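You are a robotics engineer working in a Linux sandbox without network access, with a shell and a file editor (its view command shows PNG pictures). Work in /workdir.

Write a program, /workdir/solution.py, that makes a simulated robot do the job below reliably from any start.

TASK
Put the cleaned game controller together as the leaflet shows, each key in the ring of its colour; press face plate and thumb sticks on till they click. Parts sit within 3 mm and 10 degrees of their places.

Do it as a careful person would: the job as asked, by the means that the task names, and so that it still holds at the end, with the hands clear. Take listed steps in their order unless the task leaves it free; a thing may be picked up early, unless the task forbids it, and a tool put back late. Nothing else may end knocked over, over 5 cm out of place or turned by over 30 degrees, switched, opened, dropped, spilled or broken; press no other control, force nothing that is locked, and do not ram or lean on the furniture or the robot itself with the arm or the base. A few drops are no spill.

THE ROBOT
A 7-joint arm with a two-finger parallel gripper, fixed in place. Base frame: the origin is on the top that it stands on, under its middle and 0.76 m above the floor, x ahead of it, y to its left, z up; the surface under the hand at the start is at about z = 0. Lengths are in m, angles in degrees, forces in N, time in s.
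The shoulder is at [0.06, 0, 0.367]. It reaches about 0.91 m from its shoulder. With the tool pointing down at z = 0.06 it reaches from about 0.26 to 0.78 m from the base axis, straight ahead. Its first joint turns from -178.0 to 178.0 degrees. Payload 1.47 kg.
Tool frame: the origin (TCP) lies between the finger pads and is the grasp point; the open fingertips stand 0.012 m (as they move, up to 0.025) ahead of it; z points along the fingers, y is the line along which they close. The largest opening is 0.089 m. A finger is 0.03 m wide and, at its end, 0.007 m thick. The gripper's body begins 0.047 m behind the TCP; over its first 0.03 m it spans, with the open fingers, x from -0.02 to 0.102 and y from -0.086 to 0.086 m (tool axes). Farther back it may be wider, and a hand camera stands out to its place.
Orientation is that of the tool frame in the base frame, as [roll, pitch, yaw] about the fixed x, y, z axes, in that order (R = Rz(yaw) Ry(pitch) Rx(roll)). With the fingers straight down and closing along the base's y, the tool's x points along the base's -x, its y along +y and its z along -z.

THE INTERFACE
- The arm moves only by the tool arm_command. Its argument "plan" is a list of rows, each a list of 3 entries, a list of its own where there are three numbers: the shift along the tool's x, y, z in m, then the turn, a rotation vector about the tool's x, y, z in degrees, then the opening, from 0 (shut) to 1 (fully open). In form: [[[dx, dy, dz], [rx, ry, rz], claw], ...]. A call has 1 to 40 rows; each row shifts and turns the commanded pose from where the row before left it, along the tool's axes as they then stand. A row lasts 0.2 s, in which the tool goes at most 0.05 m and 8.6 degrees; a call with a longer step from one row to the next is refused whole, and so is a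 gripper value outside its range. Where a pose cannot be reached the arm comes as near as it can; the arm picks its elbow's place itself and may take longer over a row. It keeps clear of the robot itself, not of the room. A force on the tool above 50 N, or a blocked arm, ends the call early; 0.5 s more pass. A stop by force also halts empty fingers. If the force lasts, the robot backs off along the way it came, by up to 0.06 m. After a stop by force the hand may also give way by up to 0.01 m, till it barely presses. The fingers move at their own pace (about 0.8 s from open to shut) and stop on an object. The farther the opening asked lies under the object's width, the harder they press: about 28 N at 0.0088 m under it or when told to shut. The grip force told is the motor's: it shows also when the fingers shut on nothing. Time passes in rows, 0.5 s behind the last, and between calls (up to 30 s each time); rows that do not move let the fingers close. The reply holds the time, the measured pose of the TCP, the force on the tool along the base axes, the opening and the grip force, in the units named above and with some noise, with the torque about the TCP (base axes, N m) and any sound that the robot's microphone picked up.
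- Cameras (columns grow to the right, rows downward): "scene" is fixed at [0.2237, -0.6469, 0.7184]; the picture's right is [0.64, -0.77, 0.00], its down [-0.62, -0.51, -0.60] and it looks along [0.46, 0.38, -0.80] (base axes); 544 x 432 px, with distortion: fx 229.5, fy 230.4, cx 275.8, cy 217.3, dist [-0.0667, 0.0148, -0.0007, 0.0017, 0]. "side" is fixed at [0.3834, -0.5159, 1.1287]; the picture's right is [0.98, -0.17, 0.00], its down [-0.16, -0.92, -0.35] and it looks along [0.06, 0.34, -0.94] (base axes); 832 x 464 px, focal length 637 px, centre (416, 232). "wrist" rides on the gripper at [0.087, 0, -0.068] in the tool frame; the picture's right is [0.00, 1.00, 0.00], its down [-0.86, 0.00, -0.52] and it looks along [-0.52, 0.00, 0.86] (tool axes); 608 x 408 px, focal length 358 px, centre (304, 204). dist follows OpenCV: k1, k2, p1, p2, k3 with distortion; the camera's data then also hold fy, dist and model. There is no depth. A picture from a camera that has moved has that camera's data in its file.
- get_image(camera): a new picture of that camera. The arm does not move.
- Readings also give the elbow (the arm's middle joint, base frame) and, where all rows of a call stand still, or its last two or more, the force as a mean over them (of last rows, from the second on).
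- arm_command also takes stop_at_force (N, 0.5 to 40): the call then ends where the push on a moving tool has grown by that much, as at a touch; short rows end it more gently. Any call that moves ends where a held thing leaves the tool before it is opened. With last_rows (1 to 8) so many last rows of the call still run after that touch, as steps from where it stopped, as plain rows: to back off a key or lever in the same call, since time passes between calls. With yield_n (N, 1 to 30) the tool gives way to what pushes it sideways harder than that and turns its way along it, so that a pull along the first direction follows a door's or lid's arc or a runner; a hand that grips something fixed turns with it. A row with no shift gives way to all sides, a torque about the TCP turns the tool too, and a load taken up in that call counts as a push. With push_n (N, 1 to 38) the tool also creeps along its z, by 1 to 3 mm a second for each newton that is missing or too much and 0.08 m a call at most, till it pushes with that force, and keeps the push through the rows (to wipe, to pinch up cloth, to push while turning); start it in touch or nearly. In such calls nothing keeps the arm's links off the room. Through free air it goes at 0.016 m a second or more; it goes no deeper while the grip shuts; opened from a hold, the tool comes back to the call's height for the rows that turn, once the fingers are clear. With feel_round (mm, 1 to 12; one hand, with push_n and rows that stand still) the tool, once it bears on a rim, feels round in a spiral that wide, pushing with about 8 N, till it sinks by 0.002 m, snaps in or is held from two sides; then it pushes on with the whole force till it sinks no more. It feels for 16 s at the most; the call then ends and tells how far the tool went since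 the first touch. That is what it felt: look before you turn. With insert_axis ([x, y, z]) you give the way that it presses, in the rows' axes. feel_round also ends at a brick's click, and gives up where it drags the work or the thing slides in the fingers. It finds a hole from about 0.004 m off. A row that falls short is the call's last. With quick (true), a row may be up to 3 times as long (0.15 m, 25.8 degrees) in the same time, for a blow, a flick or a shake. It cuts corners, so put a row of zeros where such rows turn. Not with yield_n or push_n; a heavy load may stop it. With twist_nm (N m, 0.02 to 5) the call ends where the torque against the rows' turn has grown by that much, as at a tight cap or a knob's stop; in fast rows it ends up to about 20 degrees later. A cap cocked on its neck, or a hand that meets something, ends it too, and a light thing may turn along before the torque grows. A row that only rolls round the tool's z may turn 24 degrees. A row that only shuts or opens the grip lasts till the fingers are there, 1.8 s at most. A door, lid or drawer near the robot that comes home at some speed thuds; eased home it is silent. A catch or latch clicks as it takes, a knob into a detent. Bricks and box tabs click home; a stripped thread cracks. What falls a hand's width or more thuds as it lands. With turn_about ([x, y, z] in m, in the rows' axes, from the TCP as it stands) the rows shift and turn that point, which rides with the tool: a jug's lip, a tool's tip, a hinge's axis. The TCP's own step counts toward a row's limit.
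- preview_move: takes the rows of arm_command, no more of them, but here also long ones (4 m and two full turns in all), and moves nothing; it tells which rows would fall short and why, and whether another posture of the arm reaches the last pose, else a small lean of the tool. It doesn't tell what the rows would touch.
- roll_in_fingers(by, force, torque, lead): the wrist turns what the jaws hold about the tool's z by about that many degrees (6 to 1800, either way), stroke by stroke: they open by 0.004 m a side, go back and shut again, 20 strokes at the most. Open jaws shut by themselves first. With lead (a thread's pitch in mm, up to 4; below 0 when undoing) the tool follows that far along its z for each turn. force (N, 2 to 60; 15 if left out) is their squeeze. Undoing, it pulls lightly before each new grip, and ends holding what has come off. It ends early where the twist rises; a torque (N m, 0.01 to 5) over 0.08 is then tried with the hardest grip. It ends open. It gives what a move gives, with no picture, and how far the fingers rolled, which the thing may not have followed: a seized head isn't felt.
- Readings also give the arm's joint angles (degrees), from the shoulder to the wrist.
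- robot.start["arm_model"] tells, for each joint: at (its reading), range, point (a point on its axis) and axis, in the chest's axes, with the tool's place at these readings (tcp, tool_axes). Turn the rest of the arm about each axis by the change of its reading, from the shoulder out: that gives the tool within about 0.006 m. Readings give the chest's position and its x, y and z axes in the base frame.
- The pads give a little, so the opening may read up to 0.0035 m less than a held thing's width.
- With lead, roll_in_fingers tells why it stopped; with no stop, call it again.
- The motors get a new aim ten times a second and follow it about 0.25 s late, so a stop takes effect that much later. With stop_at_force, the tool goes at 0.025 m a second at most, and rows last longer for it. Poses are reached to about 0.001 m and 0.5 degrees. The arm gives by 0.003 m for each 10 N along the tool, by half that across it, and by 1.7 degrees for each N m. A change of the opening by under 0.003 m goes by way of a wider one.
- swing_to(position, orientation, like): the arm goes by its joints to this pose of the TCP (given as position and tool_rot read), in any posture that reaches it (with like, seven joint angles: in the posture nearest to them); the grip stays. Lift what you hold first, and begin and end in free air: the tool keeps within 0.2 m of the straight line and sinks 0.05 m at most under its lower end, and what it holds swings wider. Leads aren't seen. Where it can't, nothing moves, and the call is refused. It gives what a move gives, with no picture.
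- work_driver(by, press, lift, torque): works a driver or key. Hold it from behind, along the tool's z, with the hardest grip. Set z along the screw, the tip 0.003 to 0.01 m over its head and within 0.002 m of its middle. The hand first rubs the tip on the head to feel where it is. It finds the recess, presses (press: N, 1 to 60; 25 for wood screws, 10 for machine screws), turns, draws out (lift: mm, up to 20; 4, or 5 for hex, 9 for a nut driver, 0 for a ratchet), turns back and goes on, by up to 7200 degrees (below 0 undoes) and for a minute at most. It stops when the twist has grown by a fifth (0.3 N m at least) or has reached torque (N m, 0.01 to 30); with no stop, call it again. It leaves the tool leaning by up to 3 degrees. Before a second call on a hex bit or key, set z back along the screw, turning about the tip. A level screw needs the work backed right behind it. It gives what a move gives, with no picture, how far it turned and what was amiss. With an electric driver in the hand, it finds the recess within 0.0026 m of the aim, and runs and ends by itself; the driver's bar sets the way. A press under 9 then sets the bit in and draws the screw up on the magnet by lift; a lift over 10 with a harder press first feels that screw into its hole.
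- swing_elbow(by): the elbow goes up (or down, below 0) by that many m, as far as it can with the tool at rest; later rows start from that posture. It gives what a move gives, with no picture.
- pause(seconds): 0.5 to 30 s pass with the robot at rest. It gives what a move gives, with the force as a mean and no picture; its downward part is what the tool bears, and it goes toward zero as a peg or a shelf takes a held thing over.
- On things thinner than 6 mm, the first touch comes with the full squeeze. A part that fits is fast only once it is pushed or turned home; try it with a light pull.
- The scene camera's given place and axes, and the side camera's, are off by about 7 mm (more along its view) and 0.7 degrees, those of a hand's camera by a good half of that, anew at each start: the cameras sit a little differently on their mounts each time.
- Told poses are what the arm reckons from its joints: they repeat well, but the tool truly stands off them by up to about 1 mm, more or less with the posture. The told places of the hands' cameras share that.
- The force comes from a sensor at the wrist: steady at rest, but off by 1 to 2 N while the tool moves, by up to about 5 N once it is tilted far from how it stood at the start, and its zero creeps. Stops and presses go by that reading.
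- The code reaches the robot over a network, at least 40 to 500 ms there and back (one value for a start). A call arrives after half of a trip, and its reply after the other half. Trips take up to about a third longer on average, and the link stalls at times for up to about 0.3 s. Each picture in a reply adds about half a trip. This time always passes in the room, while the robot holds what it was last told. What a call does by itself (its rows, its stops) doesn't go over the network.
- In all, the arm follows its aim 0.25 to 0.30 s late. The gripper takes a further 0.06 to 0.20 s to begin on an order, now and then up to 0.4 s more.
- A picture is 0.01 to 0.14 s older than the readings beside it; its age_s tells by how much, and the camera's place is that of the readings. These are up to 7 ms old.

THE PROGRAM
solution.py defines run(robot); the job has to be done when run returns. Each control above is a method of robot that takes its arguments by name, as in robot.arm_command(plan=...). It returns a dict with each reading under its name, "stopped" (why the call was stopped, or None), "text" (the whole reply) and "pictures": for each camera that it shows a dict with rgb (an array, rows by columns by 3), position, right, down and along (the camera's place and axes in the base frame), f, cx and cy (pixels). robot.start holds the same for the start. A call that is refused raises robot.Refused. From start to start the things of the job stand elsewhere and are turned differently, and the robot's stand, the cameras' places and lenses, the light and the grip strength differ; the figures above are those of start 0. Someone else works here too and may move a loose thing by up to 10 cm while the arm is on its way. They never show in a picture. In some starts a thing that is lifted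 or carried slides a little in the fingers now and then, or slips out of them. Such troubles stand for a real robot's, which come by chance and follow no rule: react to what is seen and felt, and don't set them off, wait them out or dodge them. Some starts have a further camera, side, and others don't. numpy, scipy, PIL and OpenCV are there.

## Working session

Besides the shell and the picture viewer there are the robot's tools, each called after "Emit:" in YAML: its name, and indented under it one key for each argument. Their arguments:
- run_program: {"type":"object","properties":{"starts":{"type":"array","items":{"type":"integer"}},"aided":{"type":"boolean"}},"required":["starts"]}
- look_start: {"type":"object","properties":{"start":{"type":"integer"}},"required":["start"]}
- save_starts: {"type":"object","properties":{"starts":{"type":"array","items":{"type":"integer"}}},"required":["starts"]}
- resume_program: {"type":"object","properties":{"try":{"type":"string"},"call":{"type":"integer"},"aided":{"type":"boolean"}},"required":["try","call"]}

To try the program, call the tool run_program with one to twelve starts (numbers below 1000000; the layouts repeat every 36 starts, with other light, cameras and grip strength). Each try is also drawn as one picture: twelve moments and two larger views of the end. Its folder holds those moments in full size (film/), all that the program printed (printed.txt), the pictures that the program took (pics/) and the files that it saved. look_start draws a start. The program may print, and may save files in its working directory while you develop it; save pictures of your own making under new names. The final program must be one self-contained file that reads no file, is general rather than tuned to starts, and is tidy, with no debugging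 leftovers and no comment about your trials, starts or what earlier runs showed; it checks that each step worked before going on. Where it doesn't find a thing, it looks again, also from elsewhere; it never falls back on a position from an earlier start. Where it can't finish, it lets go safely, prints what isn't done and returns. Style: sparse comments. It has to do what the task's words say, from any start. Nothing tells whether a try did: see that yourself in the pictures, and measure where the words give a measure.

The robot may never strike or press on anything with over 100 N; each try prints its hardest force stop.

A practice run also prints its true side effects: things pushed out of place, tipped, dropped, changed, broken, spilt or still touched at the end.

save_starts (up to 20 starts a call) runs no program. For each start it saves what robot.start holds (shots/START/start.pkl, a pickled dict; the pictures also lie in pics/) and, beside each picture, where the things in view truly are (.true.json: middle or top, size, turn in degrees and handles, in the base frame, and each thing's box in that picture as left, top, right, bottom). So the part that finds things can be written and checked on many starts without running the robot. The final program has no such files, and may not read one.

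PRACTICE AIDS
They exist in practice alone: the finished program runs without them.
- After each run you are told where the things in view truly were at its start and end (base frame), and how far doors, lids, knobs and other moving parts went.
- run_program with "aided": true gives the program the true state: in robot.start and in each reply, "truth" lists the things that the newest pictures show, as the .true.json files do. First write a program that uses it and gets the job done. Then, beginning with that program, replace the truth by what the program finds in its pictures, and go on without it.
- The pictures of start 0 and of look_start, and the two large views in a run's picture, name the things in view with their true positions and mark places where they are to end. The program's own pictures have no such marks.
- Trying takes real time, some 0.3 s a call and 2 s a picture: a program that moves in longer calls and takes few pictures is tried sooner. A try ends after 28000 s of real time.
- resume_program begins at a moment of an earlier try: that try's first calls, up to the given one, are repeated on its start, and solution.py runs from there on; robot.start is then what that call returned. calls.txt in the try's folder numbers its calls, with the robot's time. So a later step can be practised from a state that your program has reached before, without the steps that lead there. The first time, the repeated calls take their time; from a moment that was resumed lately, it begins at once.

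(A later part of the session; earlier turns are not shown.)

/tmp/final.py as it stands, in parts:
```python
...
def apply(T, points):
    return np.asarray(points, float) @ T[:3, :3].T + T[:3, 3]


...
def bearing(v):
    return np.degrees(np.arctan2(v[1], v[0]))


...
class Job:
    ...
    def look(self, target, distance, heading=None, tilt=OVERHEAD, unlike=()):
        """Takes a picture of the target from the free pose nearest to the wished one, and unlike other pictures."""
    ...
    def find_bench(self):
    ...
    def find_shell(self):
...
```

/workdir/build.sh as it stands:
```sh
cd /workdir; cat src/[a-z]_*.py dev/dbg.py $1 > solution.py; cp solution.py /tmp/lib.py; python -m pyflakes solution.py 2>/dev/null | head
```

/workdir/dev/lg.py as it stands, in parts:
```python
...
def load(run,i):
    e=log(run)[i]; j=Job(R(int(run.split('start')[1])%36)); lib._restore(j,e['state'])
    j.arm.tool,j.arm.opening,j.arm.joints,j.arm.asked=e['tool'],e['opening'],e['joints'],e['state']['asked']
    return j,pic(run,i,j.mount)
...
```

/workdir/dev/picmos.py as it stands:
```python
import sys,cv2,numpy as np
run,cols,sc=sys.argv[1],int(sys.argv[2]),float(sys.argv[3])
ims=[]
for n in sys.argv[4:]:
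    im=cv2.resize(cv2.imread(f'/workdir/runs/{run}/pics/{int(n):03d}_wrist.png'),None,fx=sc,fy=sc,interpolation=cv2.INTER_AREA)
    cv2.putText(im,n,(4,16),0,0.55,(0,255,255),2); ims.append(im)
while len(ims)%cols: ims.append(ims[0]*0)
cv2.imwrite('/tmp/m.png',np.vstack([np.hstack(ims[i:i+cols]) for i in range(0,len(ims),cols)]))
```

View /tmp/m.png

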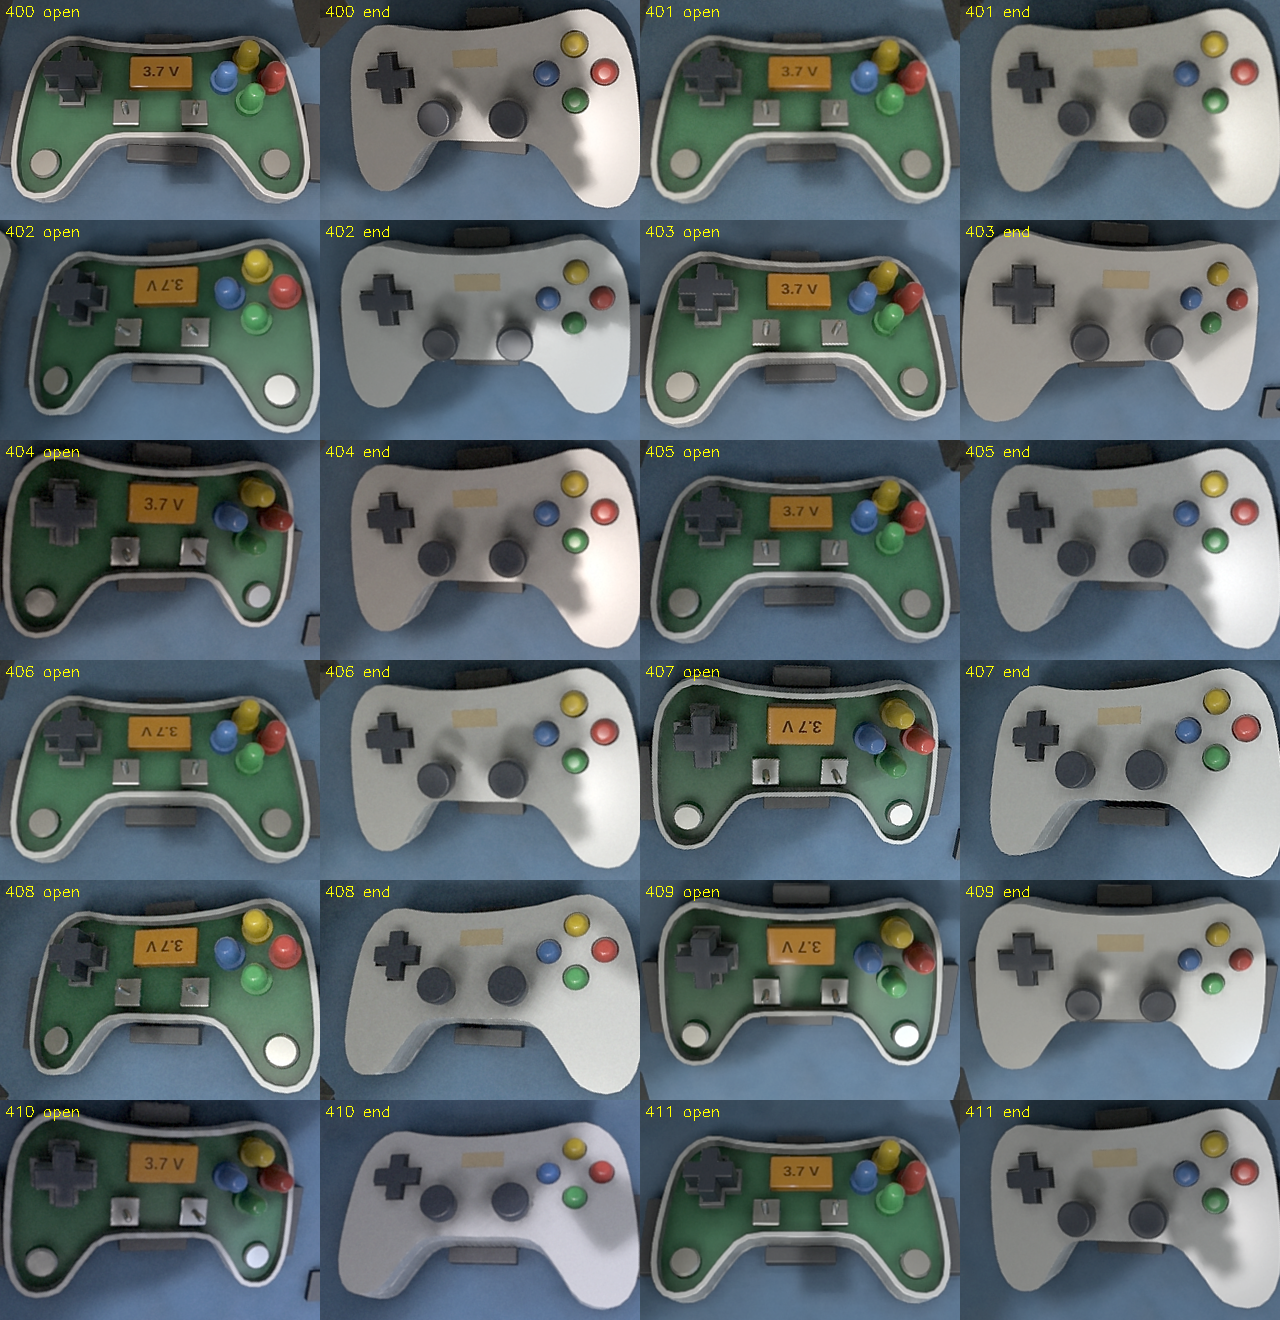

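```bash
cd /workdir && ls runs | head -20; ls dev; ls /tmp/*leaf* 2>/dev/null; python - <<'E'
import json
for c in ('side','wrist','scene'):
    try:
        d=json.load(open(f'/workdir/shots/0/pics/000_{c}.true.json')); print(c, json.dumps(d)[:1500])
    except Exception as e: print(e)
E
```

```text
003_start2
004_start2
005_start2
006_start35
007_start0
007_start12
007_start35
008_start35
009_start2
010_start2
011_start2
012_start2
013_start0
013_start10
013_start13
013_start18
013_start2
013_start21
013_start22
013_start23
collect.py
colours.py
data.py
dbg.py
drop.py
e1.py
ed.py
ends.py
explore_lib.py
fallen.py
final_v1.py
final_v2.py
fit1.py
fit2.py
fit3.py
fit4.py
flip.py
geo.py
handfit.py
kin0.py
kin1.py
lay.py
layouts.py
leaf.py
lg.py
links.py
matposes.pkl
matposes.py
mkplates.py
mkresume.py
mos.py
moves.txt
picmos.py
plates.pkl
shelf.py
solid0.py
src_v0
t1.py
t2.py
t_back.py
t_clean.py
t_corner.py
t_corner2.py
t_det.py
t_end.py
t_fallen.py
t_hand.py
t_hold.py
t_lay.py
t_leaf.py
t_mat.py
t_plan.py
t_plate.py
t_print.py
t_prof.py
t_reach.py
t_rec.py
t_rows.py
t_see.py
t_settle.py
t_show.py
t_sits.py
t_stat.py
t_sw2.py
t_sweep.py
t_tmp.py
t_truth.py
t_v.py
t_well.py
t_why.py
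x.py
x1.py
x2.py
x3.py
x4.py
x5.py
side {"time_s": 0.0, "things": [{"name": "rumble motor", "centre": [0.274, -0.212, 0.007], "size": [0.016, 0.016, 0.013], "yaw": -74.0, "tilt": 0, "foot_top_z": [0.0, 0.013], "box": [324, 300, 334, 310]}, {"name": "rumble motor", "centre": [0.434, -0.219, 0.013], "size": [0.016, 0.016, 0.013], "yaw": -41.0, "tilt": 0, "foot_top_z": [0.006, 0.019], "box": [413, 288, 422, 298]}, {"name": "orange battery", "centre": [0.52, -0.173, 0.013], "size": [0.036, 0.02, 0.013], "yaw": 45.0, "tilt": 0, "foot_top_z": [0.006, 0.019], "box": [449, 251, 469, 273]}, {"name": "yellow push key", "centre": [0.442, -0.338, 0.01], "size": [0.011, 0.011, 0.02], "yaw": 103.0, "tilt": 0, "foot_top_z": [0.0, 0.021], "box": [430, 355, 437, 362]}, {"name": "red push key", "centre": [0.491, -0.209, 0.016], "size": [0.011, 0.011, 0.02], "yaw": -60.0, "tilt": 0, "foot_top_z": [0.006, 0.027], "box": [444, 278, 451, 286]}, {"name": "green push key", "centre": [0.413, -0.319, 0.01], "size": [0.011, 0.011, 0.02], "yaw": -33.0, "tilt": 0, "foot_top_z": [0.0, 0.021], "box": [412, 346, 418, 354]}, {"name": "blue push key", "centre": [0.423, -0.168, 0.016], "size": [0.011, 0.011, 0.02], "yaw": -45.0, "tilt": 0, "foot_top_z": [0.006, 0.027], "box": [404, 263, 410, 271]}, {"name": "cross key", "centre": [0.474, -0.256, 0.016], "size": [0.027, 0.027, 0.02], "yaw": 115.0, "tilt": 0, "foot_top_z": [0.006, 0.026], "box": [435, 301, 450, 317]}, {"name": "face plate", "centre": [0.22, 0.117, 0.011], "size": [0.159, 0.097, 0.009]
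wrist {"time_s": 0.0, "things": [{"name": "rumble motor", "centre": [0.274, -0.212, 0.007], "size": [0.016, 0.016, 0.013], "yaw": -74.0, "tilt": 0, "foot_top_z": [0.0, 0.013]}, {"name": "rumble motor", "centre": [0.434, -0.219, 0.013], "size": [0.016, 0.016, 0.013], "yaw": -41.0, "tilt": 0, "foot_top_z": [0.006, 0.019], "box": [175, 67, 196, 87]}, {"name": "orange battery", "centre": [0.52, -0.173, 0.013], "size": [0.036, 0.02, 0.013], "yaw": 45.0, "tilt": 0, "foot_top_z": [0.006, 0.019], "box": [224, 143, 263, 182]}, {"name": "yellow push key", "centre": [0.442, -0.338, 0.01], "size": [0.011, 0.011, 0.02], "yaw": 103.0, "tilt": 0, "foot_top_z": [0.0, 0.021], "box": [48, 77, 71, 93]}, {"name": "red push key", "centre": [0.491, -0.209, 0.016], "size": [0.011, 0.011, 0.02], "yaw": -60.0, "tilt": 0, "foot_top_z": [0.006, 0.027], "box": [198, 130, 213, 146]}, {"name": "green push key", "centre": [0.413, -0.319, 0.01], "size": [0.011, 0.011, 0.02], "yaw": -33.0, "tilt": 0, "foot_top_z": [0.0, 0.021], "box": [58, 44, 82, 60]}, {"name": "blue push key", "centre": [0.423, -0.168, 0.016], "size": [0.011, 0.011, 0.02], "yaw": -45.0, "tilt": 0, "foot_top_z": [0.006, 0.027], "box": [232, 56, 247, 73]}, {"name": "cross key", "centre": [0.474, -0.256, 0.016], "size": [0.027, 0.027, 0.02], "yaw": 115.0, "tilt": 0, "foot_top_z": [0.006, 0.026], "box": [136, 104, 170, 137]}, {"name": "face plate", "centre": [0.22, 0.117, 0.011], "size": [0.159, 0.097, 0.009], "yaw": -45.0, "tilt": 0, "foot_top_z": 
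scene {"time_s": 0.0, "things": [{"name": "rumble motor", "centre": [0.274, -0.212, 0.007], "size": [0.016, 0.016, 0.013], "yaw": -74.0, "tilt": 0, "foot_top_z": [0.0, 0.013], "box": [183, 266, 190, 272]}, {"name": "rumble motor", "centre": [0.434, -0.219, 0.013], "size": [0.016, 0.016, 0.013], "yaw": -41.0, "tilt": 0, "foot_top_z": [0.006, 0.019]}, {"name": "orange battery", "centre": [0.52, -0.173, 0.013], "size": [0.036, 0.02, 0.013], "yaw": 45.0, "tilt": 0, "foot_top_z": [0.006, 0.019], "box": [228, 212, 233, 221]}, {"name": "yellow push key", "centre": [0.442, -0.338, 0.01], "size": [0.011, 0.011, 0.02], "yaw": 103.0, "tilt": 0, "foot_top_z": [0.0, 0.021]}, {"name": "red push key", "centre": [0.491, -0.209, 0.016], "size": [0.011, 0.011, 0.02], "yaw": -60.0, "tilt": 0, "foot_top_z": [0.006, 0.027]}, {"name": "green push key", "centre": [0.413, -0.319, 0.01], "size": [0.011, 0.011, 0.02], "yaw": -33.0, "tilt": 0, "foot_top_z": [0.0, 0.021]}, {"name": "blue push key", "centre": [0.423, -0.168, 0.016], "size": [0.011, 0.011, 0.02], "yaw": -45.0, "tilt": 0, "foot_top_z": [0.006, 0.027]}, {"name": "cross key", "centre": [0.474, -0.256, 0.016], "size": [0.027, 0.027, 0.02], "yaw": 115.0, "tilt": 0, "foot_top_z": [0.006, 0.026], "box": [233, 231, 241, 240]}, {"name": "face plate", "centre": [0.22, 0.117, 0.011], "size": [0.159, 0.097, 0.009], "yaw": -45.0, "tilt": 0, "foot_top_z": [0.006, 0.015], "box": [99, 215, 144, 241]}, {"name": "thumb stick", "centre": [0.571, -0.125, 0.018], "
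```

```bash
cd /workdir && ls runs | head -3; ls -d runs/00*; cat dev/leaf.py dev/t_print.py | head -60; ls pics | head; ls /tmp/*.png | head -80
```

```text
003_start2
004_start2
005_start2
runs/003_start2
runs/004_start2
runs/005_start2
runs/006_start35
runs/007_start0
runs/007_start12
runs/007_start35
runs/008_start35
runs/009_start2

def _run(robot):
    job=Job(robot); job.find_bench(); job.find_shell()
    h=bearing(job.bench[:3,0])
    for x,z in ((350,170),(440,170),(400,70),(520,100)):
        try: job.look(apply(job.bench,(x,-35+0.57*z-25,z)),190,h-90,-20)
        except Trouble as t: print(t)
from lg import *
import re
ims,ls=[],[]
def ink(T,p):
    x,y=np.meshgrid(np.arange(-15,15.1,0.5),np.arange(-7,7.1,0.5))
    face=sample(p.rgb,p.project(apply(T,np.dstack([x,y,0*x+6.5]))))[...,0]
    return 1-np.percentile(face,4)/np.median(face),face
for run in sorted(glob.glob('/workdir/runs/0[12]*/notes.txt')):
    r=run.split('/')[-2]
    for l in open(run):
        m=re.match(r' *\d+ p(\d+) found battery',l)
        if m:
            i=int(m[1])
            try: j,_=load(r,i+1)
            except Exception as e: print(r,'x',e); continue
            for k in (i-1,i):
                p=pic(r,k,j.mount); j0,_=load(r,k)
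                if k==i-1: ps=[p]
                else: ps.append(p)
            c=ps[0].on_level(ps[0].centre,12)
            f=[q for q in recognise(ps,j.bench,j.white,j.covers(),lambda q:norm((q-c)[:2])<40) if q.kind is BATTERY]
            if not f: continue
            v=[ink(f[0].pose,p)[0] for p in ps]
            print(r,i,'lean %.0f'%lean_of(f[0].pose),np.round(np.array(v)*100))
            ims.append(crop(ps[0],f[0].centre,60,2)); ls.append(f'{r} {v[0]:.2f}')
mosaic(ims,6,'/tmp/m.png',1,ls)
/tmp/a.png
/tmp/m.png
/tmp/m2.png
/tmp/m3.png
/tmp/m4.png
/tmp/mos_scene0.png
/tmp/mos_scene1.png
/tmp/mos_scene2.png
/tmp/mos_side0.png
/tmp/mos_side1.png
/tmp/mos_side2.png
/tmp/mos_wrist0.png
/tmp/mos_wrist1.png
/tmp/mos_wrist2.png
/tmp/v0.png
/tmp/v1.png
/tmp/v2.png
/tmp/v3.png
/tmp/v4.png
/tmp/v5.png
/tmp/v6.png
/tmp/v7.png
/tmp/v8.png
```

```bash
cd /workdir && tail -30 dev/dbg.py; cat > /tmp/leaf2.py <<'E'

def _asm(job):
    job.find_bench(); job.find_shell()
    h=bearing(job.bench[:3,0])
    for x,z,d in ((340,190,150),(420,190,150),(400,70,190),(520,190,170)):
        try: job.look(apply(job.bench,(x,-35+0.57*z-25,z)),d,h-90,-20)
        except Trouble as t: print(t)
Job.assemble=_asm
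E
sh build.sh /tmp/leaf2.py
```

```text
def _i(self,robot): _init(self,robot); _J.append(self)
def _state(j):
    ks=KINDS+[PLATE]
    return dict(mount=j.mount,shell=j.shell,bench=j.bench,white=j.white,filled=[j.seats.index(s) for s in j.filled],loose=[(ks.index(p.kind),p.pose,p.share,p.sure) for p in j.loose],
      load=j.load and (ks.index(j.load.kind),j.load.width,j.load.held,j.load.source),time=j.arm.reply['time'],asked=j.arm.asked)
def _restore(j,s):
    ks=KINDS+[PLATE]; j.mount,j.shell,j.bench,j.white=s['mount'],s['shell'],s['bench'],s['white']; j.seats=SEATS; j.filled=[SEATS[i] for i in s['filled']]; j.done=list(j.filled); j.loose=[]
    for k,T,sh,sure in s['loose']: j.loose.append(Part(ks[k],T,sh)); j.loose[-1].sure=sure
    j.load=s['load'] and Load(ks[s['load'][0]],*(s['load'][1:]+(None,))[:3])
def _p(self):
    rep=self.robot.get_image(camera='wrist'); data=rep['pictures']['wrist']
    if 'heard' in rep['text']: note('image reply',rep['text'][:200])
    LOG.append(dict(png=cv2.imencode('.png',np.uint8(data['rgb']))[1],data={k:v for k,v in data.items() if k!='rgb'},tool=self.arm.tool,opening=self.arm.opening,joints=self.arm.joints,state=_state(self),truth=rep.get('truth')))
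    return Picture(data,self.arm.tool,self.arm.opening,self.mount)
Job.__init__,Job.picture=_i,_p
_read=Arm.read
def _r(self,reply):
    _read(self,reply)
    if _J and 'contact_force' in reply:
        j=_J[0]; B=inv(j.bench) if j.bench is not None else np.eye(4)
        open('moves.txt','a').write('%6.1f %s t%.0f w%.1f F%s %s %s q%s\n'%(reply['time'],np.round(apply(B,self.tool[:3,3]),1),np.degrees(np.arctan2(self.tool[2,0],-self.tool[2,2])),self.opening,np.round(B[:3,:3]@reply['contact_force'],1),reply.get('heard') or '',(reply.get('stopped') or '')[:50],self.joints.tolist()))
    return reply
Arm.read=_r
def run(robot):
    t=time.process_time()
    try: _run(robot)
    except Exception: print(traceback.format_exc()[-900:])
    finally:
        j=_J[0]; print('filled',len(j.filled),'clicks',j.arm.clicks,'cpu',round(time.process_time()-t))
        pickle.dump(LOG,open('log.pkl','wb'))
```

Emit:
run_program:
  starts: [1]
  aided: true

```text
start 1: the program ran to its end; ended at 21 s after 13 calls; force stops 0; side effects: none; picture: runs/071_start1/film.png
truly, at the start (base frame, m): rumble motor middle [0.557, -0.314, 0.007], turned -160.0 degrees; rumble motor middle [0.668, -0.377, 0.007], turned 137.0 degrees; orange battery middle [0.652, -0.259, 0.013], turned 81.0 degrees; yellow push key middle [0.591, -0.266, 0.016], turned -45.0 degrees; red push key middle [0.414, -0.271, 0.01], turned 145.0 degrees; green push key middle [0.588, -0.433, 0.01], turned 145.0 degrees; blue push key middle [0.564, -0.239, 0.016], turned -45.0 degrees; cross key middle [0.529, -0.383, 0.01], turned -85.0 degrees; face plate middle [0.362, 0.046, 0.011], turned -45.0 degrees; thumb stick middle [0.633, -0.131, 0.018], turned -45.0 degrees; thumb stick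 middle [0.703, -0.198, 0.018], turned -67.0 degrees
truly, at the end (base frame, m): rumble motor middle [0.557, -0.314, 0.007], turned -160.0 degrees; rumble motor middle [0.668, -0.377, 0.007], turned 137.0 degrees; orange battery middle [0.652, -0.259, 0.013], turned 81.0 degrees; yellow push key middle [0.591, -0.266, 0.016], turned -45.0 degrees; red push key middle [0.414, -0.271, 0.01], turned 145.0 degrees; green push key middle [0.588, -0.433, 0.01], turned 145.0 degrees; blue push key middle [0.564, -0.239, 0.016], turned -45.0 degrees; cross key middle [0.529, -0.383, 0.01], turned -85.0 degrees; face plate middle [0.362, 0.046, 0.011], turned -45.0 degrees; thumb stick middle [0.633, -0.131, 0.018], turned -45.0 degrees; thumb stick middle [0.703, -0.198, 0.018], turned -67.0 degrees; controller leaflet middle [0.884, -0.389, 0.133], turned -45.0 degrees; kitchen scale tare button middle [0.816, -0.181, 0.019], slid to -0.0 (shut 0.0, open 0.002); kitchen scale middle [0.838, -0.081, 0.009], turned -45.0 degrees; controller shell middle [0.491, -0.082, 0.022], turned -45.0 degrees; blue work mat middle [0.495, -0.078, 0.008], turned -45.0 degrees
truly, parts that move: right bench drawer slides from 0 (shut) to 310 (open) mm: 0 at the start, 0 to 0 on the way, 0 at the end; kitchen scale tare button slides from 0 (shut) to 2 (open) mm: -0 at the start, -0 to -0 on the way, -0 at the end
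no free pose for the hand
filled 0 clicks 0 cpu 5
```

```bash
cd /workdir && cp dev/final_v2.py solution.py; ls runs/071_start1/pics/*wrist.png; python dev/picmos.py 071_start1 2 1.3 $(ls runs/071_start1/pics/*wrist.png | sed 's/.*\///;s/_.*//' | tail -4)
```

```text
runs/071_start1/pics/000_wrist.png
runs/071_start1/pics/003_wrist.png
runs/071_start1/pics/009_wrist.png
runs/071_start1/pics/012_wrist.png
runs/071_start1/pics/016_wrist.png
```

View /tmp/m.png

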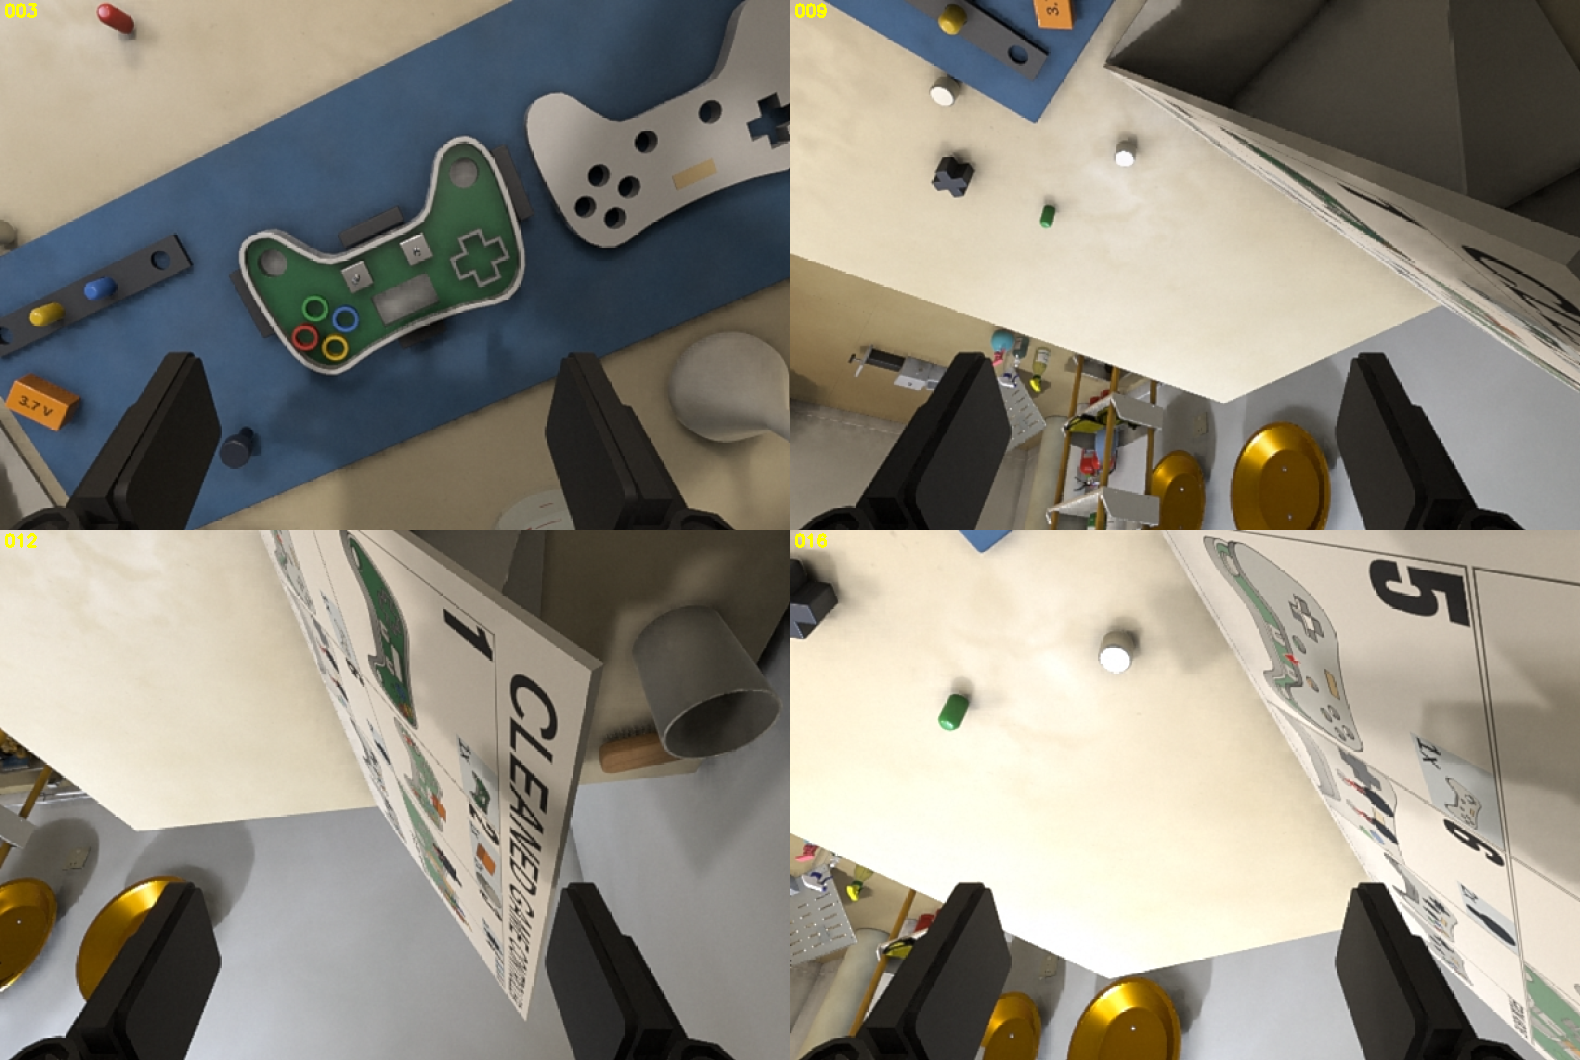

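```bash
cd /workdir && sed -i 's/h-90,-20/h+90,-25/; s/((340,190,150),(420,190,150),(400,70,190),(520,190,170))/((440,190,120),(400,190,170),(480,170,170),(400,70,190))/' /tmp/leaf2.py && sh build.sh /tmp/leaf2.py
```

```text
(no output)
```

Emit:
run_program:
  starts: [13]
  aided: true

```text
start 13: the program ran to its end; ended at 16 s after 13 calls; force stops 0; side effects: none; picture: runs/072_start13/film.png
truly, at the start (base frame, m): rumble motor middle [0.54, -0.25, 0.013], turned 82.0 degrees; rumble motor middle [0.522, -0.201, 0.013], turned -79.0 degrees; orange battery middle [0.274, -0.261, 0.007], turned 142.0 degrees; yellow push key middle [0.453, -0.341, 0.01], turned 7.0 degrees; red push key middle [0.455, -0.258, 0.016], turned 98.0 degrees; green push key middle [0.465, -0.293, 0.01], turned -28.0 degrees; blue push key middle [0.556, -0.342, 0.01], turned -6.0 degrees; cross key middle [0.612, -0.155, 0.016], turned -49.0 degrees; face plate middle [0.256, 0.082, 0.011], turned -45.0 degrees; thumb stick middle [0.499, -0.269, 0.018], turned 175.0 degrees; thumb stick middle [0.602, -0.109, 0.018], turned 128.0 degrees
truly, at the end (base frame, m): rumble motor middle [0.54, -0.25, 0.013], turned 82.0 degrees; rumble motor middle [0.522, -0.201, 0.013], turned -79.0 degrees; orange battery middle [0.274, -0.261, 0.007], turned 142.0 degrees; yellow push key middle [0.453, -0.341, 0.01], turned 7.0 degrees; red push key middle [0.455, -0.258, 0.016], turned 98.0 degrees; green push key middle [0.465, -0.293, 0.01], turned -28.0 degrees; blue push key middle [0.556, -0.342, 0.01], turned -6.0 degrees; cross key middle [0.612, -0.155, 0.016], turned -49.0 degrees; face plate middle [0.256, 0.082, 0.011], turned -45.0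 degrees; thumb stick middle [0.499, -0.269, 0.018], turned 175.0 degrees; thumb stick middle [0.602, -0.109, 0.018], turned 128.0 degrees; controller leaflet middle [0.778, -0.354, 0.133], turned -45.0 degrees; right bench drawer middle [0.486, -0.419, -0.127], slid to 0.0 (shut 0.0, open 0.31); kitchen scale middle [0.732, -0.046, 0.009], turned -45.0 degrees; brush pot middle [0.94, -0.219, 0.05], turned -135.0 degrees; controller shell middle [0.384, -0.047, 0.022], turned -45.0 degrees
truly, parts that move: kitchen scale tare button slides from 0 (shut) to 2 (open) mm: -0 at the start, -0 to -0 on the way, -0 at the end; right bench drawer slides from 0 (shut) to 310 (open) mm: 0 at the start, 0 to 0 on the way, 0 at the end
filled 0 clicks 0 cpu 3
```

```bash
cd /workdir && cp dev/final_v2.py solution.py; python dev/picmos.py 072_start13 2 1.3 $(ls runs/072_start13/pics/*wrist.png | sed 's/.*\///;s/_.*//' | tail -4)
```

```text
(no output)
```

View /tmp/m.png

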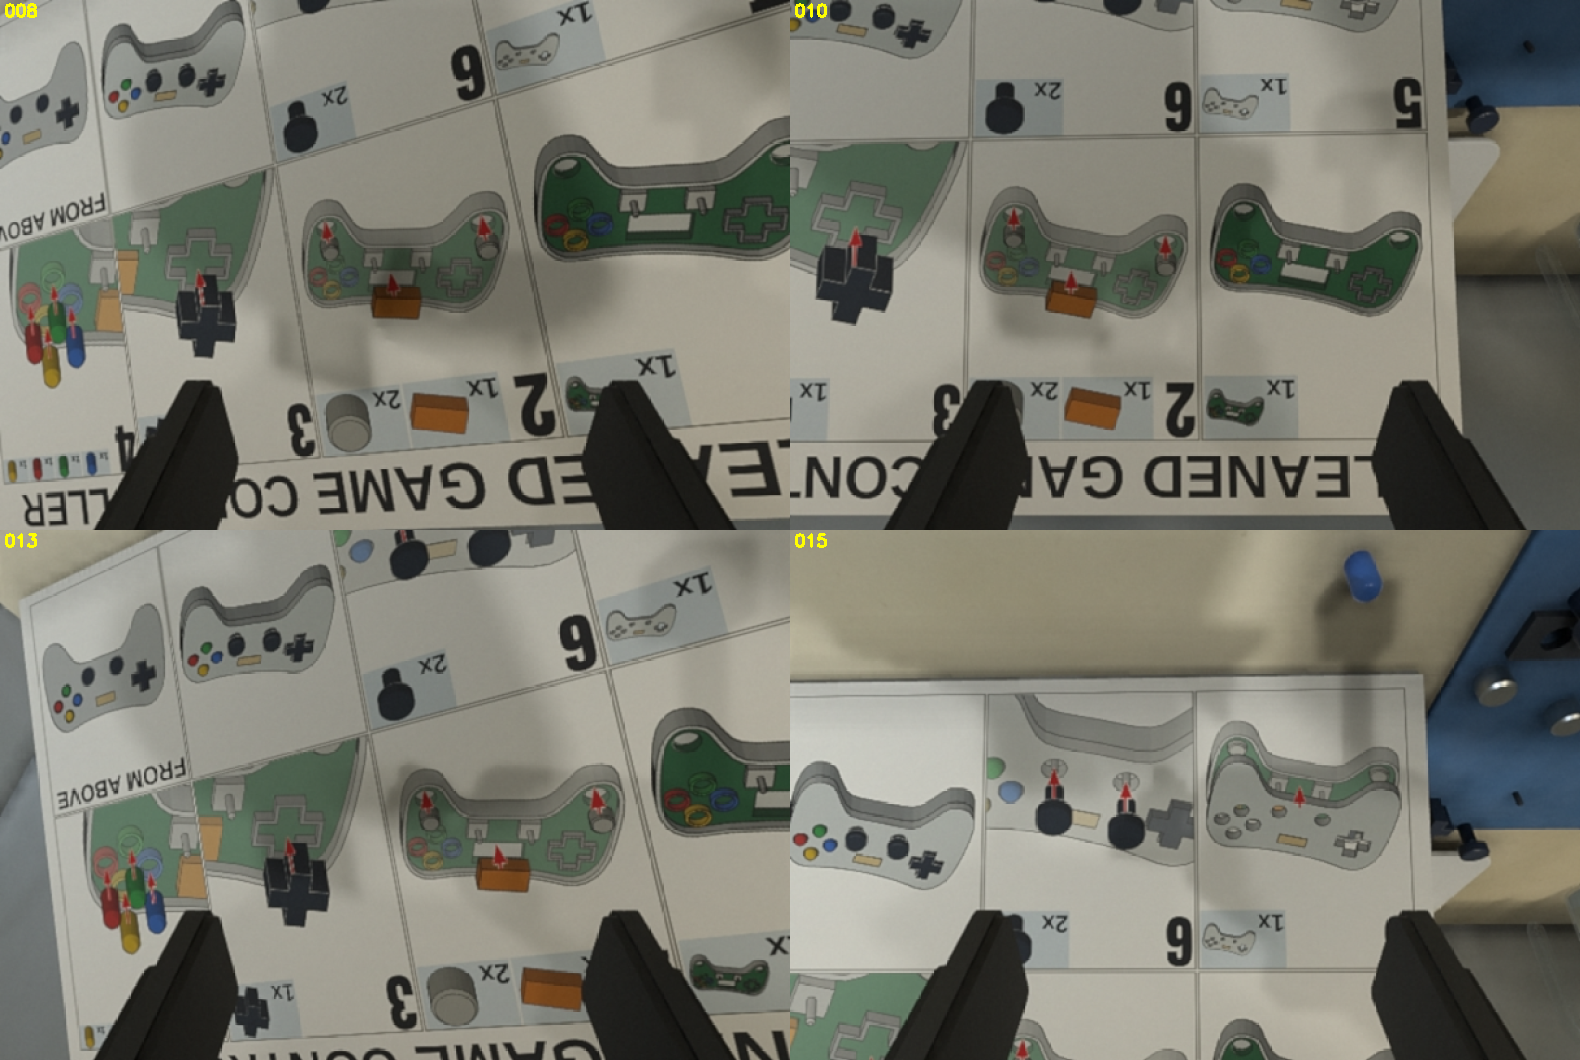

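```bash
cd /workdir && cp dev/final_v2.py solution.py && md5sum solution.py
```

```text
d17b692406026f89129d25aa36d19f56  solution.py
```

Emit:
run_program:
  starts: [412,413,414,415,416,417,418,419,420,421,422,423]

```text
start 412: the program ran to its end; ended at 595 s after 340 calls; force stops 0; side effects: none; picture: runs/073_start412/film.png
truly, at the start (base frame, m): 
truly, at the end (base frame, m): 
truly, parts that move: kitchen scale tare button slides from 0 (shut) to 2 (open) mm: -0 at the start, -0 to -0 on the way, -0 at the end

start 413: the program ran to its end; ended at 898 s after 427 calls; force stops 0; side effects: none; picture: runs/073_start413/film.png
truly, at the start (base frame, m): 
truly, at the end (base frame, m): rumble motor middle [0.286, 0.012, 0.017], turned -156.0 degrees; rumble motor middle [0.375, -0.075, 0.017], turned 126.0 degrees; orange battery middle [0.369, 0.007, 0.017], turned 134.0 degrees; yellow push key middle [0.409, -0.023, 0.028], turned -9.0 degrees; red push key middle [0.41, -0.042, 0.028], turned -111.0 degrees; green push key middle [0.39, -0.042, 0.028], turned -98.0 degrees; blue push key middle [0.39, -0.023, 0.028], turned -75.0 degrees; cross key middle [0.329, 0.038, 0.028], turned -135.0 degrees; face plate middle [0.351, -0.011, 0.029], turned -45.0 degrees; thumb stick middle [0.337, 0.002, 0.036], turned 171.0 degrees; thumb stick middle [0.364, -0.025, 0.036], turned 136.0 degrees; controller shell middle [0.351, -0.011, 0.022], turned -45.0 degrees; blue work mat middle [0.354, -0.007, 0.008], turned -45.0 degrees; measuring jug middle [0.516, 0.163, 0.073], turned -35.0 degrees; kitchen scale tare button middle [0.675, -0.11, 0.019], slid to -0.0 (shut 0.0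, open 0.002); kitchen scale middle [0.697, -0.01, 0.009], turned -45.0 degrees
truly, parts that move: kitchen scale tare button slides from 0 (shut) to 2 (open) mm: -0 at the start, -0 to -0 on the way, -0 at the end

start 414: the program ran to its end; ended at 700 s after 365 calls; force stops 0; side effects: none; picture: runs/073_start414/film.png
truly, at the start (base frame, m): rumble motor middle [0.211, -0.448, 0.013], turned -146.0 degrees; rumble motor middle [0.245, -0.496, 0.013], turned -10.0 degrees; orange battery middle [0.084, -0.472, 0.007], turned 170.0 degrees; yellow push key middle [0.241, -0.465, 0.016], turned 162.0 degrees; red push key middle [0.06, -0.518, 0.01], turned 19.0 degrees; green push key middle [0.342, -0.52, 0.016], turned -136.0 degrees; blue push key middle [0.079, -0.405, 0.01], turned 97.0 degrees; cross key middle [0.307, -0.49, 0.016], turned -90.0 degrees; face plate middle [0.239, -0.073, 0.011], turned -90.0 degrees; thumb stick middle [0.085, -0.293, 0.012], turned -112.0 degrees; thumb stick middle [0.164, -0.482, 0.018], turned -139.0 degrees; controller shell middle [0.239, -0.255, 0.022], turned -90.0 degrees; blue work mat middle [0.245, -0.255, 0.008], turned -90.0 degrees
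truly, at the end (base frame, m): rumble motor middle [0.21, -0.318, 0.017], turned 171.0 degrees; rumble motor middle [0.21, -0.194, 0.017], turned 91.0 degrees; orange battery middle [0.264, -0.256, 0.017], turned -89.0 degrees; yellow push key middle [0.272, -0.306, 0.028], turned 0.0 degrees; red push key middle [0.259, -0.319, 0.028], turned 45.0 degrees; green push key middle [0.245, -0.306, 0.028], turned -94.0 degrees; blue push key middle [0.259, -0.292, 0.028], turned 7.0 degrees; cross key middle [0.257, -0.206, 0.028], turned 90.0 degrees; face plate middle [0.239, -0.256, 0.029], turned -90.0 degrees; thumb stick middle [0.238, -0.237, 0.036], turned 36.0 degrees; thumb stick middle [0.238, -0.275, 0.036], turned -107.0 degrees; controller shell middle [0.239, -0.256, 0.022], turned -90.0 degrees; blue work mat middle [0.245, -0.255, 0.008], turned -90.0 degrees; measuring jug middle [0.48, -0.25, 0.073], turned -80.0 degrees; kitchen scale tare button middle [0.399, -0.555, 0.019], slid to -0.0 (shut 0.0, open 0.002); kitchen scale middle [0.485, -0.5, 0.009], turned -90.0 degrees
truly, parts that move: kitchen scale tare button slides from 0 (shut) to 2 (open) mm: -0 at the start, -0 to -0 on the way, -0 at the end; right bench drawer slides from 0 (shut) to 310 (open) mm: 0 at the start, 0 to 0 on the way, 0 at the end

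start 415: the program ran to its end; ended at 622 s after 346 calls; force stops 0; side effects: none; picture: runs/073_start415/film.png
truly, at the start (base frame, m): rumble motor middle [0.57, -0.139, 0.013], turned -24.0 degrees; rumble motor middle [0.643, -0.158, 0.013], turned 120.0 degrees; orange battery middle [0.481, -0.298, 0.011], turned 97.0 degrees; yellow push key middle [0.503, -0.196, 0.016], turned -131.0 degrees; red push key middle [0.335, -0.245, 0.01], turned -136.0 degrees; green push key middle [0.393, -0.342, 0.01], turned -112.0 degrees; blue push key middle [0.355, 0.1, 0.016], turned 3.0 degrees; cross key middle [0.556, -0.201, 0.016], turned -11.0 degrees; face plate middle [0.256, 0.082, 0.011], turned -45.0 degrees; thumb stick middle [0.527, -0.095, 0.018], turned -45.0 degrees; thumb stick middle [0.612, -0.117, 0.018], turned -40.0 degrees
truly, at the end (base frame, m): rumble motor middle [0.321, -0.024, 0.017], turned -136.0 degrees; rumble motor middle [0.409, -0.11, 0.017], turned -126.0 degrees; orange battery middle [0.403, -0.028, 0.017], turned -45.0 degrees; yellow push key middle [0.443, -0.058, 0.028], turned -156.0 degrees; red push key middle [0.443, -0.077, 0.028], turned -107.0 degrees; green push key middle [0.425, -0.077, 0.028], turned -114.0 degrees; blue push key middle [0.424, -0.058, 0.028], turned -132.0 degrees; cross key middle [0.363, 0.002, 0.028], turned -134.0 degrees; face plate middle [0.385, -0.047, 0.029], turned -44.0 degrees; thumb stick middle [0.371, -0.034, 0.036], turned 42.0 degrees; thumb stick middle [0.398, -0.06, 0.036], turned 126.0 degrees; controller shell middle [0.385, -0.047, 0.022], turned -44.0 degrees; blue work mat middle [0.389, -0.042, 0.008], turned -45.0 degrees; kitchen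 scale tare button middle [0.71, -0.146, 0.019], slid to -0.0 (shut 0.0, open 0.002); measuring jug middle [0.552, 0.127, 0.073], turned -35.0 degrees; kitchen scale middle [0.732, -0.046, 0.009], turned -45.0 degrees
truly, parts that move: kitchen scale tare button slides from 0 (shut) to 2 (open) mm: -0 at the start, -0 to -0 on the way, -0 at the end; left bench drawer slides from 0 (shut) to 310 (open) mm: 0 at the start, 0 to 0 on the way, 0 at the end

start 416: the program ran to its end; ended at 599 s after 322 calls; force stops 0; side effects: none; picture: runs/073_start416/film.png
truly, at the start (base frame, m): 
truly, at the end (base frame, m): rumble motor middle [0.478, -0.11, 0.017], turned -88.0 degrees; rumble motor middle [0.391, -0.022, 0.017], turned 1.0 degrees; orange battery middle [0.472, -0.028, 0.017], turned 135.0 degrees; yellow push key middle [0.513, -0.058, 0.028], turned 47.0 degrees; red push key middle [0.513, -0.078, 0.028], turned 123.0 degrees; green push key middle [0.494, -0.077, 0.028], turned 58.0 degrees; blue push key middle [0.494, -0.058, 0.028], turned 37.0 degrees; cross key middle [0.433, 0.003, 0.028], turned -45.0 degrees; face plate middle [0.455, -0.046, 0.029], turned -45.0 degrees; thumb stick middle [0.441, -0.033, 0.036], turned -103.0 degrees; thumb stick middle [0.468, -0.06, 0.036], turned 83.0 degrees; controller shell middle [0.455, -0.046, 0.022], turned -45.0 degrees; blue work mat middle [0.46, -0.042, 0.008], turned -45.0 degrees; kitchen scale tare button middle [0.781, -0.146, 0.019], slid to -0.0 (shut 0.0, open 0.002); measuring jug middle [0.622, 0.127, 0.073], turned -35.0 degrees; kitchen scale middle [0.803, -0.046, 0.009], turned -45.0 degrees
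truly, parts that move: right bench drawer slides from 0 (shut) to 310 (open) mm: 0 at the start, 0 to 0 on the way, 0 at the end; kitchen scale tare button slides from 0 (shut) to 2 (open) mm: -0 at the start, -0 to -0 on the way, -0 at the end; left bench drawer slides from 0 (shut) to 310 (open) mm: 0 at the start, 0 to 0 on the way, 0 at the end

start 417: the program ran to its end; ended at 873 s after 495 calls; force stops 0; side effects: none; picture: runs/073_start417/film.png
truly, at the start (base frame, m): rumble motor middle [0.555, -0.138, 0.013], turned -45.0 degrees; rumble motor middle [0.572, -0.203, 0.013], turned 24.0 degrees; orange battery middle [0.619, -0.181, 0.013], turned 174.0 degrees; yellow push key middle [0.597, -0.297, 0.01], turned -97.0 degrees; red push key middle [0.36, -0.256, 0.01], turned 169.0 degrees; green push key middle [0.591, -0.404, 0.01], turned -50.0 degrees; blue push key middle [0.559, -0.314, 0.01], turned 111.0 degrees; cross key middle [0.67, -0.165, 0.016], turned -45.0 degrees; face plate middle [0.326, 0.082, 0.011], turned -45.0 degrees; thumb stick middle [0.375, 0.156, 0.018], turned 124.0 degrees; thumb stick middle [0.38, -0.192, 0.012], turned 60.0 degrees; controller shell middle [0.455, -0.047, 0.022], turned -45.0 degrees; blue work mat middle [0.46, -0.042, 0.008], turned -45.0 degrees
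truly, at the end (base frame, m): 
truly, parts that move: right bench drawer slides from 0 (shut) to 310 (open) mm: 0 at the start, 0 to 0 on the way, 0 at the end; kitchen scale tare button slides from 0 (shut) to 2 (open) mm: -0 at the start, -0 to -0 on the way, -0 at the end; left bench drawer slides from 0 (shut) to 310 (open) mm: 0 at the start, 0 to 0 on the way, 0 at the end

start 418: the program ran to its end; ended at 692 s after 387 calls; force stops 0; side effects: none; picture: runs/073_start418/film.png
truly, at the start (base frame, m): rumble motor middle [0.545, -0.245, 0.013], turned 44.0 degrees; rumble motor middle [0.547, -0.173, 0.013], turned -12.0 degrees; orange battery middle [0.344, -0.302, 0.007], turned -62.0 degrees; yellow push key middle [0.578, -0.322, 0.01], turned -45.0 degrees; red push key middle [0.459, -0.29, 0.005], turned 135.0 degrees; green push key middle [0.586, -0.019, 0.01], turned -29.0 degrees; blue push key middle [0.463, -0.238, 0.016], turned -102.0 degrees; cross key middle [0.442, -0.389, 0.01], turned 58.0 degrees; face plate middle [0.256, 0.082, 0.011], turned -45.0 degrees; thumb stick middle [0.603, -0.148, 0.018], turned -23.0 degrees; thumb stick middle [0.593, -0.202, 0.018], turned -174.0 degrees; controller shell middle [0.384, -0.047, 0.022], turned -45.0 degrees; blue work mat middle [0.389, -0.042, 0.008], turned -45.0 degrees; kitchen scale tare button middle [0.71, -0.146, 0.019], slid to -0.0 (shut 0.0, open 0.002)
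truly, at the end (base frame, m): 
truly, parts that move: kitchen scale tare button slides from 0 (shut) to 2 (open) mm: -0 at the start, -0 to -0 on the way, -0 at the end; right bench drawer slides from 0 (shut) to 310 (open) mm: 0 at the start, 0 to 0 on the way, 0 at the end

start 419: the program ran to its end; ended at 758 s after 369 calls; force stops 0; side effects: none; picture: runs/073_start419/film.png
truly, at the start (base frame, m): 
truly, at the end (base frame, m): 
truly, parts that move: kitchen scale tare button slides from 0 (shut) to 2 (open) mm: -0 at the start, -0 to -0 on the way, -0 at the end

start 420: the program ran to its end; ended at 752 s after 369 calls; force stops 0; side effects: none; picture: runs/073_start420/film.png
truly, at the start (base frame, m): 
truly, at the end (base frame, m): 
truly, parts that move: kitchen scale tare button slides from 0 (shut) to 2 (open) mm: -0 at the start, -0 to -0 on the way, -0 at the end

start 421: the program ran to its end; ended at 862 s after 379 calls; force stops 0; side effects: none; picture: runs/073_start421/film.png
truly, at the start (base frame, m): 
truly, at the end (base frame, m): 
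truly, parts that move: right bench drawer slides from 0 (shut) to 310 (open) mm: 0 at the start, 0 to 0 on the way, 0 at the end; kitchen scale tare button slides from 0 (shut) to 2 (open) mm: -0 at the start, -0 to -0 on the way, -0 at the end; left bench drawer slides from 0 (shut) to 310 (open) mm: 0 at the start, 0 to 0 on the way, 0 at the end

start 422: the program ran to its end; ended at 618 s after 325 calls; force stops 0; side effects: none; picture: runs/073_start422/film.png
truly, at the start (base frame, m): rumble motor middle [0.607, -0.253, 0.013], turned 62.0 degrees; rumble motor middle [0.627, -0.228, 0.013], turned 116.0 degrees; orange battery middle [0.661, -0.244, 0.013], turned 45.0 degrees; yellow push key middle [0.704, -0.218, 0.016], turned 56.0 degrees; red push key middle [0.413, -0.337, 0.01], turned 17.0 degrees; green push key middle [0.434, -0.28, 0.01], turned 99.0 degrees; blue push key middle [0.525, -0.391, 0.01], turned -61.0 degrees; cross key middle [0.641, -0.33, 0.013], turned 105.0 degrees; face plate middle [0.362, 0.047, 0.011], turned -45.0 degrees; thumb stick middle [0.738, -0.17, 0.018], turned 41.0 degrees; thumb stick middle [0.668, -0.166, 0.018], turned -45.0 degrees; controller shell middle [0.491, -0.082, 0.022], turned -45.0 degrees; blue work mat middle [0.495, -0.078, 0.008], turned -45.0 degrees
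truly, at the end (base frame, m): 
truly, parts that move: right bench drawer slides from 0 (shut) to 310 (open) mm: 0 at the start, 0 to 0 on the way, 0 at the end; kitchen scale tare button slides from 0 (shut) to 2 (open) mm: -0 at the start, -0 to -0 on the way, -0 at the end; left bench drawer slides from 0 (shut) to 310 (open) mm: 0 at the start, 0 to 0 on the way, 0 at the end

start 423: the program ran to its end; ended at 556 s after 319 calls; force stops 0; side effects: none; picture: runs/073_start423/film.png
truly, at the start (base frame, m): rumble motor middle [0.58, -0.082, 0.013], turned -69.0 degrees; rumble motor middle [0.503, -0.139, 0.013], turned 22.0 degrees; orange battery middle [0.421, -0.328, 0.007], turned -29.0 degrees; yellow push key middle [0.559, -0.113, 0.016], turned -15.0 degrees; red push key middle [0.351, 0.16, 0.016], turned 89.0 degrees; green push key middle [0.332, -0.197, 0.01], turned -69.0 degrees; blue push key middle [0.368, -0.256, 0.01], turned -142.0 degrees; cross key middle [0.545, -0.173, 0.016], turned -68.0 degrees; face plate middle [0.256, 0.153, 0.011], turned -45.0 degrees; thumb stick middle [0.527, -0.025, 0.018], turned -45.0 degrees; thumb stick middle [0.455, -0.214, 0.012], turned 117.0 degrees; controller shell middle [0.384, 0.024, 0.022], turned -45.0 degrees; blue work mat middle [0.389, 0.028, 0.008], turned -45.0 degrees; right bench drawer middle [0.486, -0.348, -0.127], slid to 0.0 (shut 0.0, open 0.31)
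truly, at the end (base frame, m): 
truly, parts that move: right bench drawer slides from 0 (shut) to 310 (open) mm: 0 at the start, 0 to 0 on the way, 0 at the end; kitchen scale tare button slides from 0 (shut) to 2 (open) mm: -0 at the start, -0 to -0 on the way, -0 at the end; left bench drawer slides from 0 (shut) to 310 (open) mm: 0 at the start, 0 to 0 on the way, 0 at the end
```

```bash
cd /workdir/dev && python t_clean.py 073
```

```text
073_start412 0.83 297_wrist.png ''
073_start413 0.83 377_wrist.png ''
073_start414 0.87 310_wrist.png ''
073_start415 0.87 302_wrist.png ''
073_start416 0.86 274_wrist.png ''
073_start417 0.77 454_wrist.png ''
073_start418 0.85 346_wrist.png ''
073_start419 0.88 316_wrist.png ''
073_start420 0.85 326_wrist.png ''
073_start421 0.87 337_wrist.png ''
073_start422 0.87 283_wrist.png ''
073_start423 0.85 275_wrist.png ''
```

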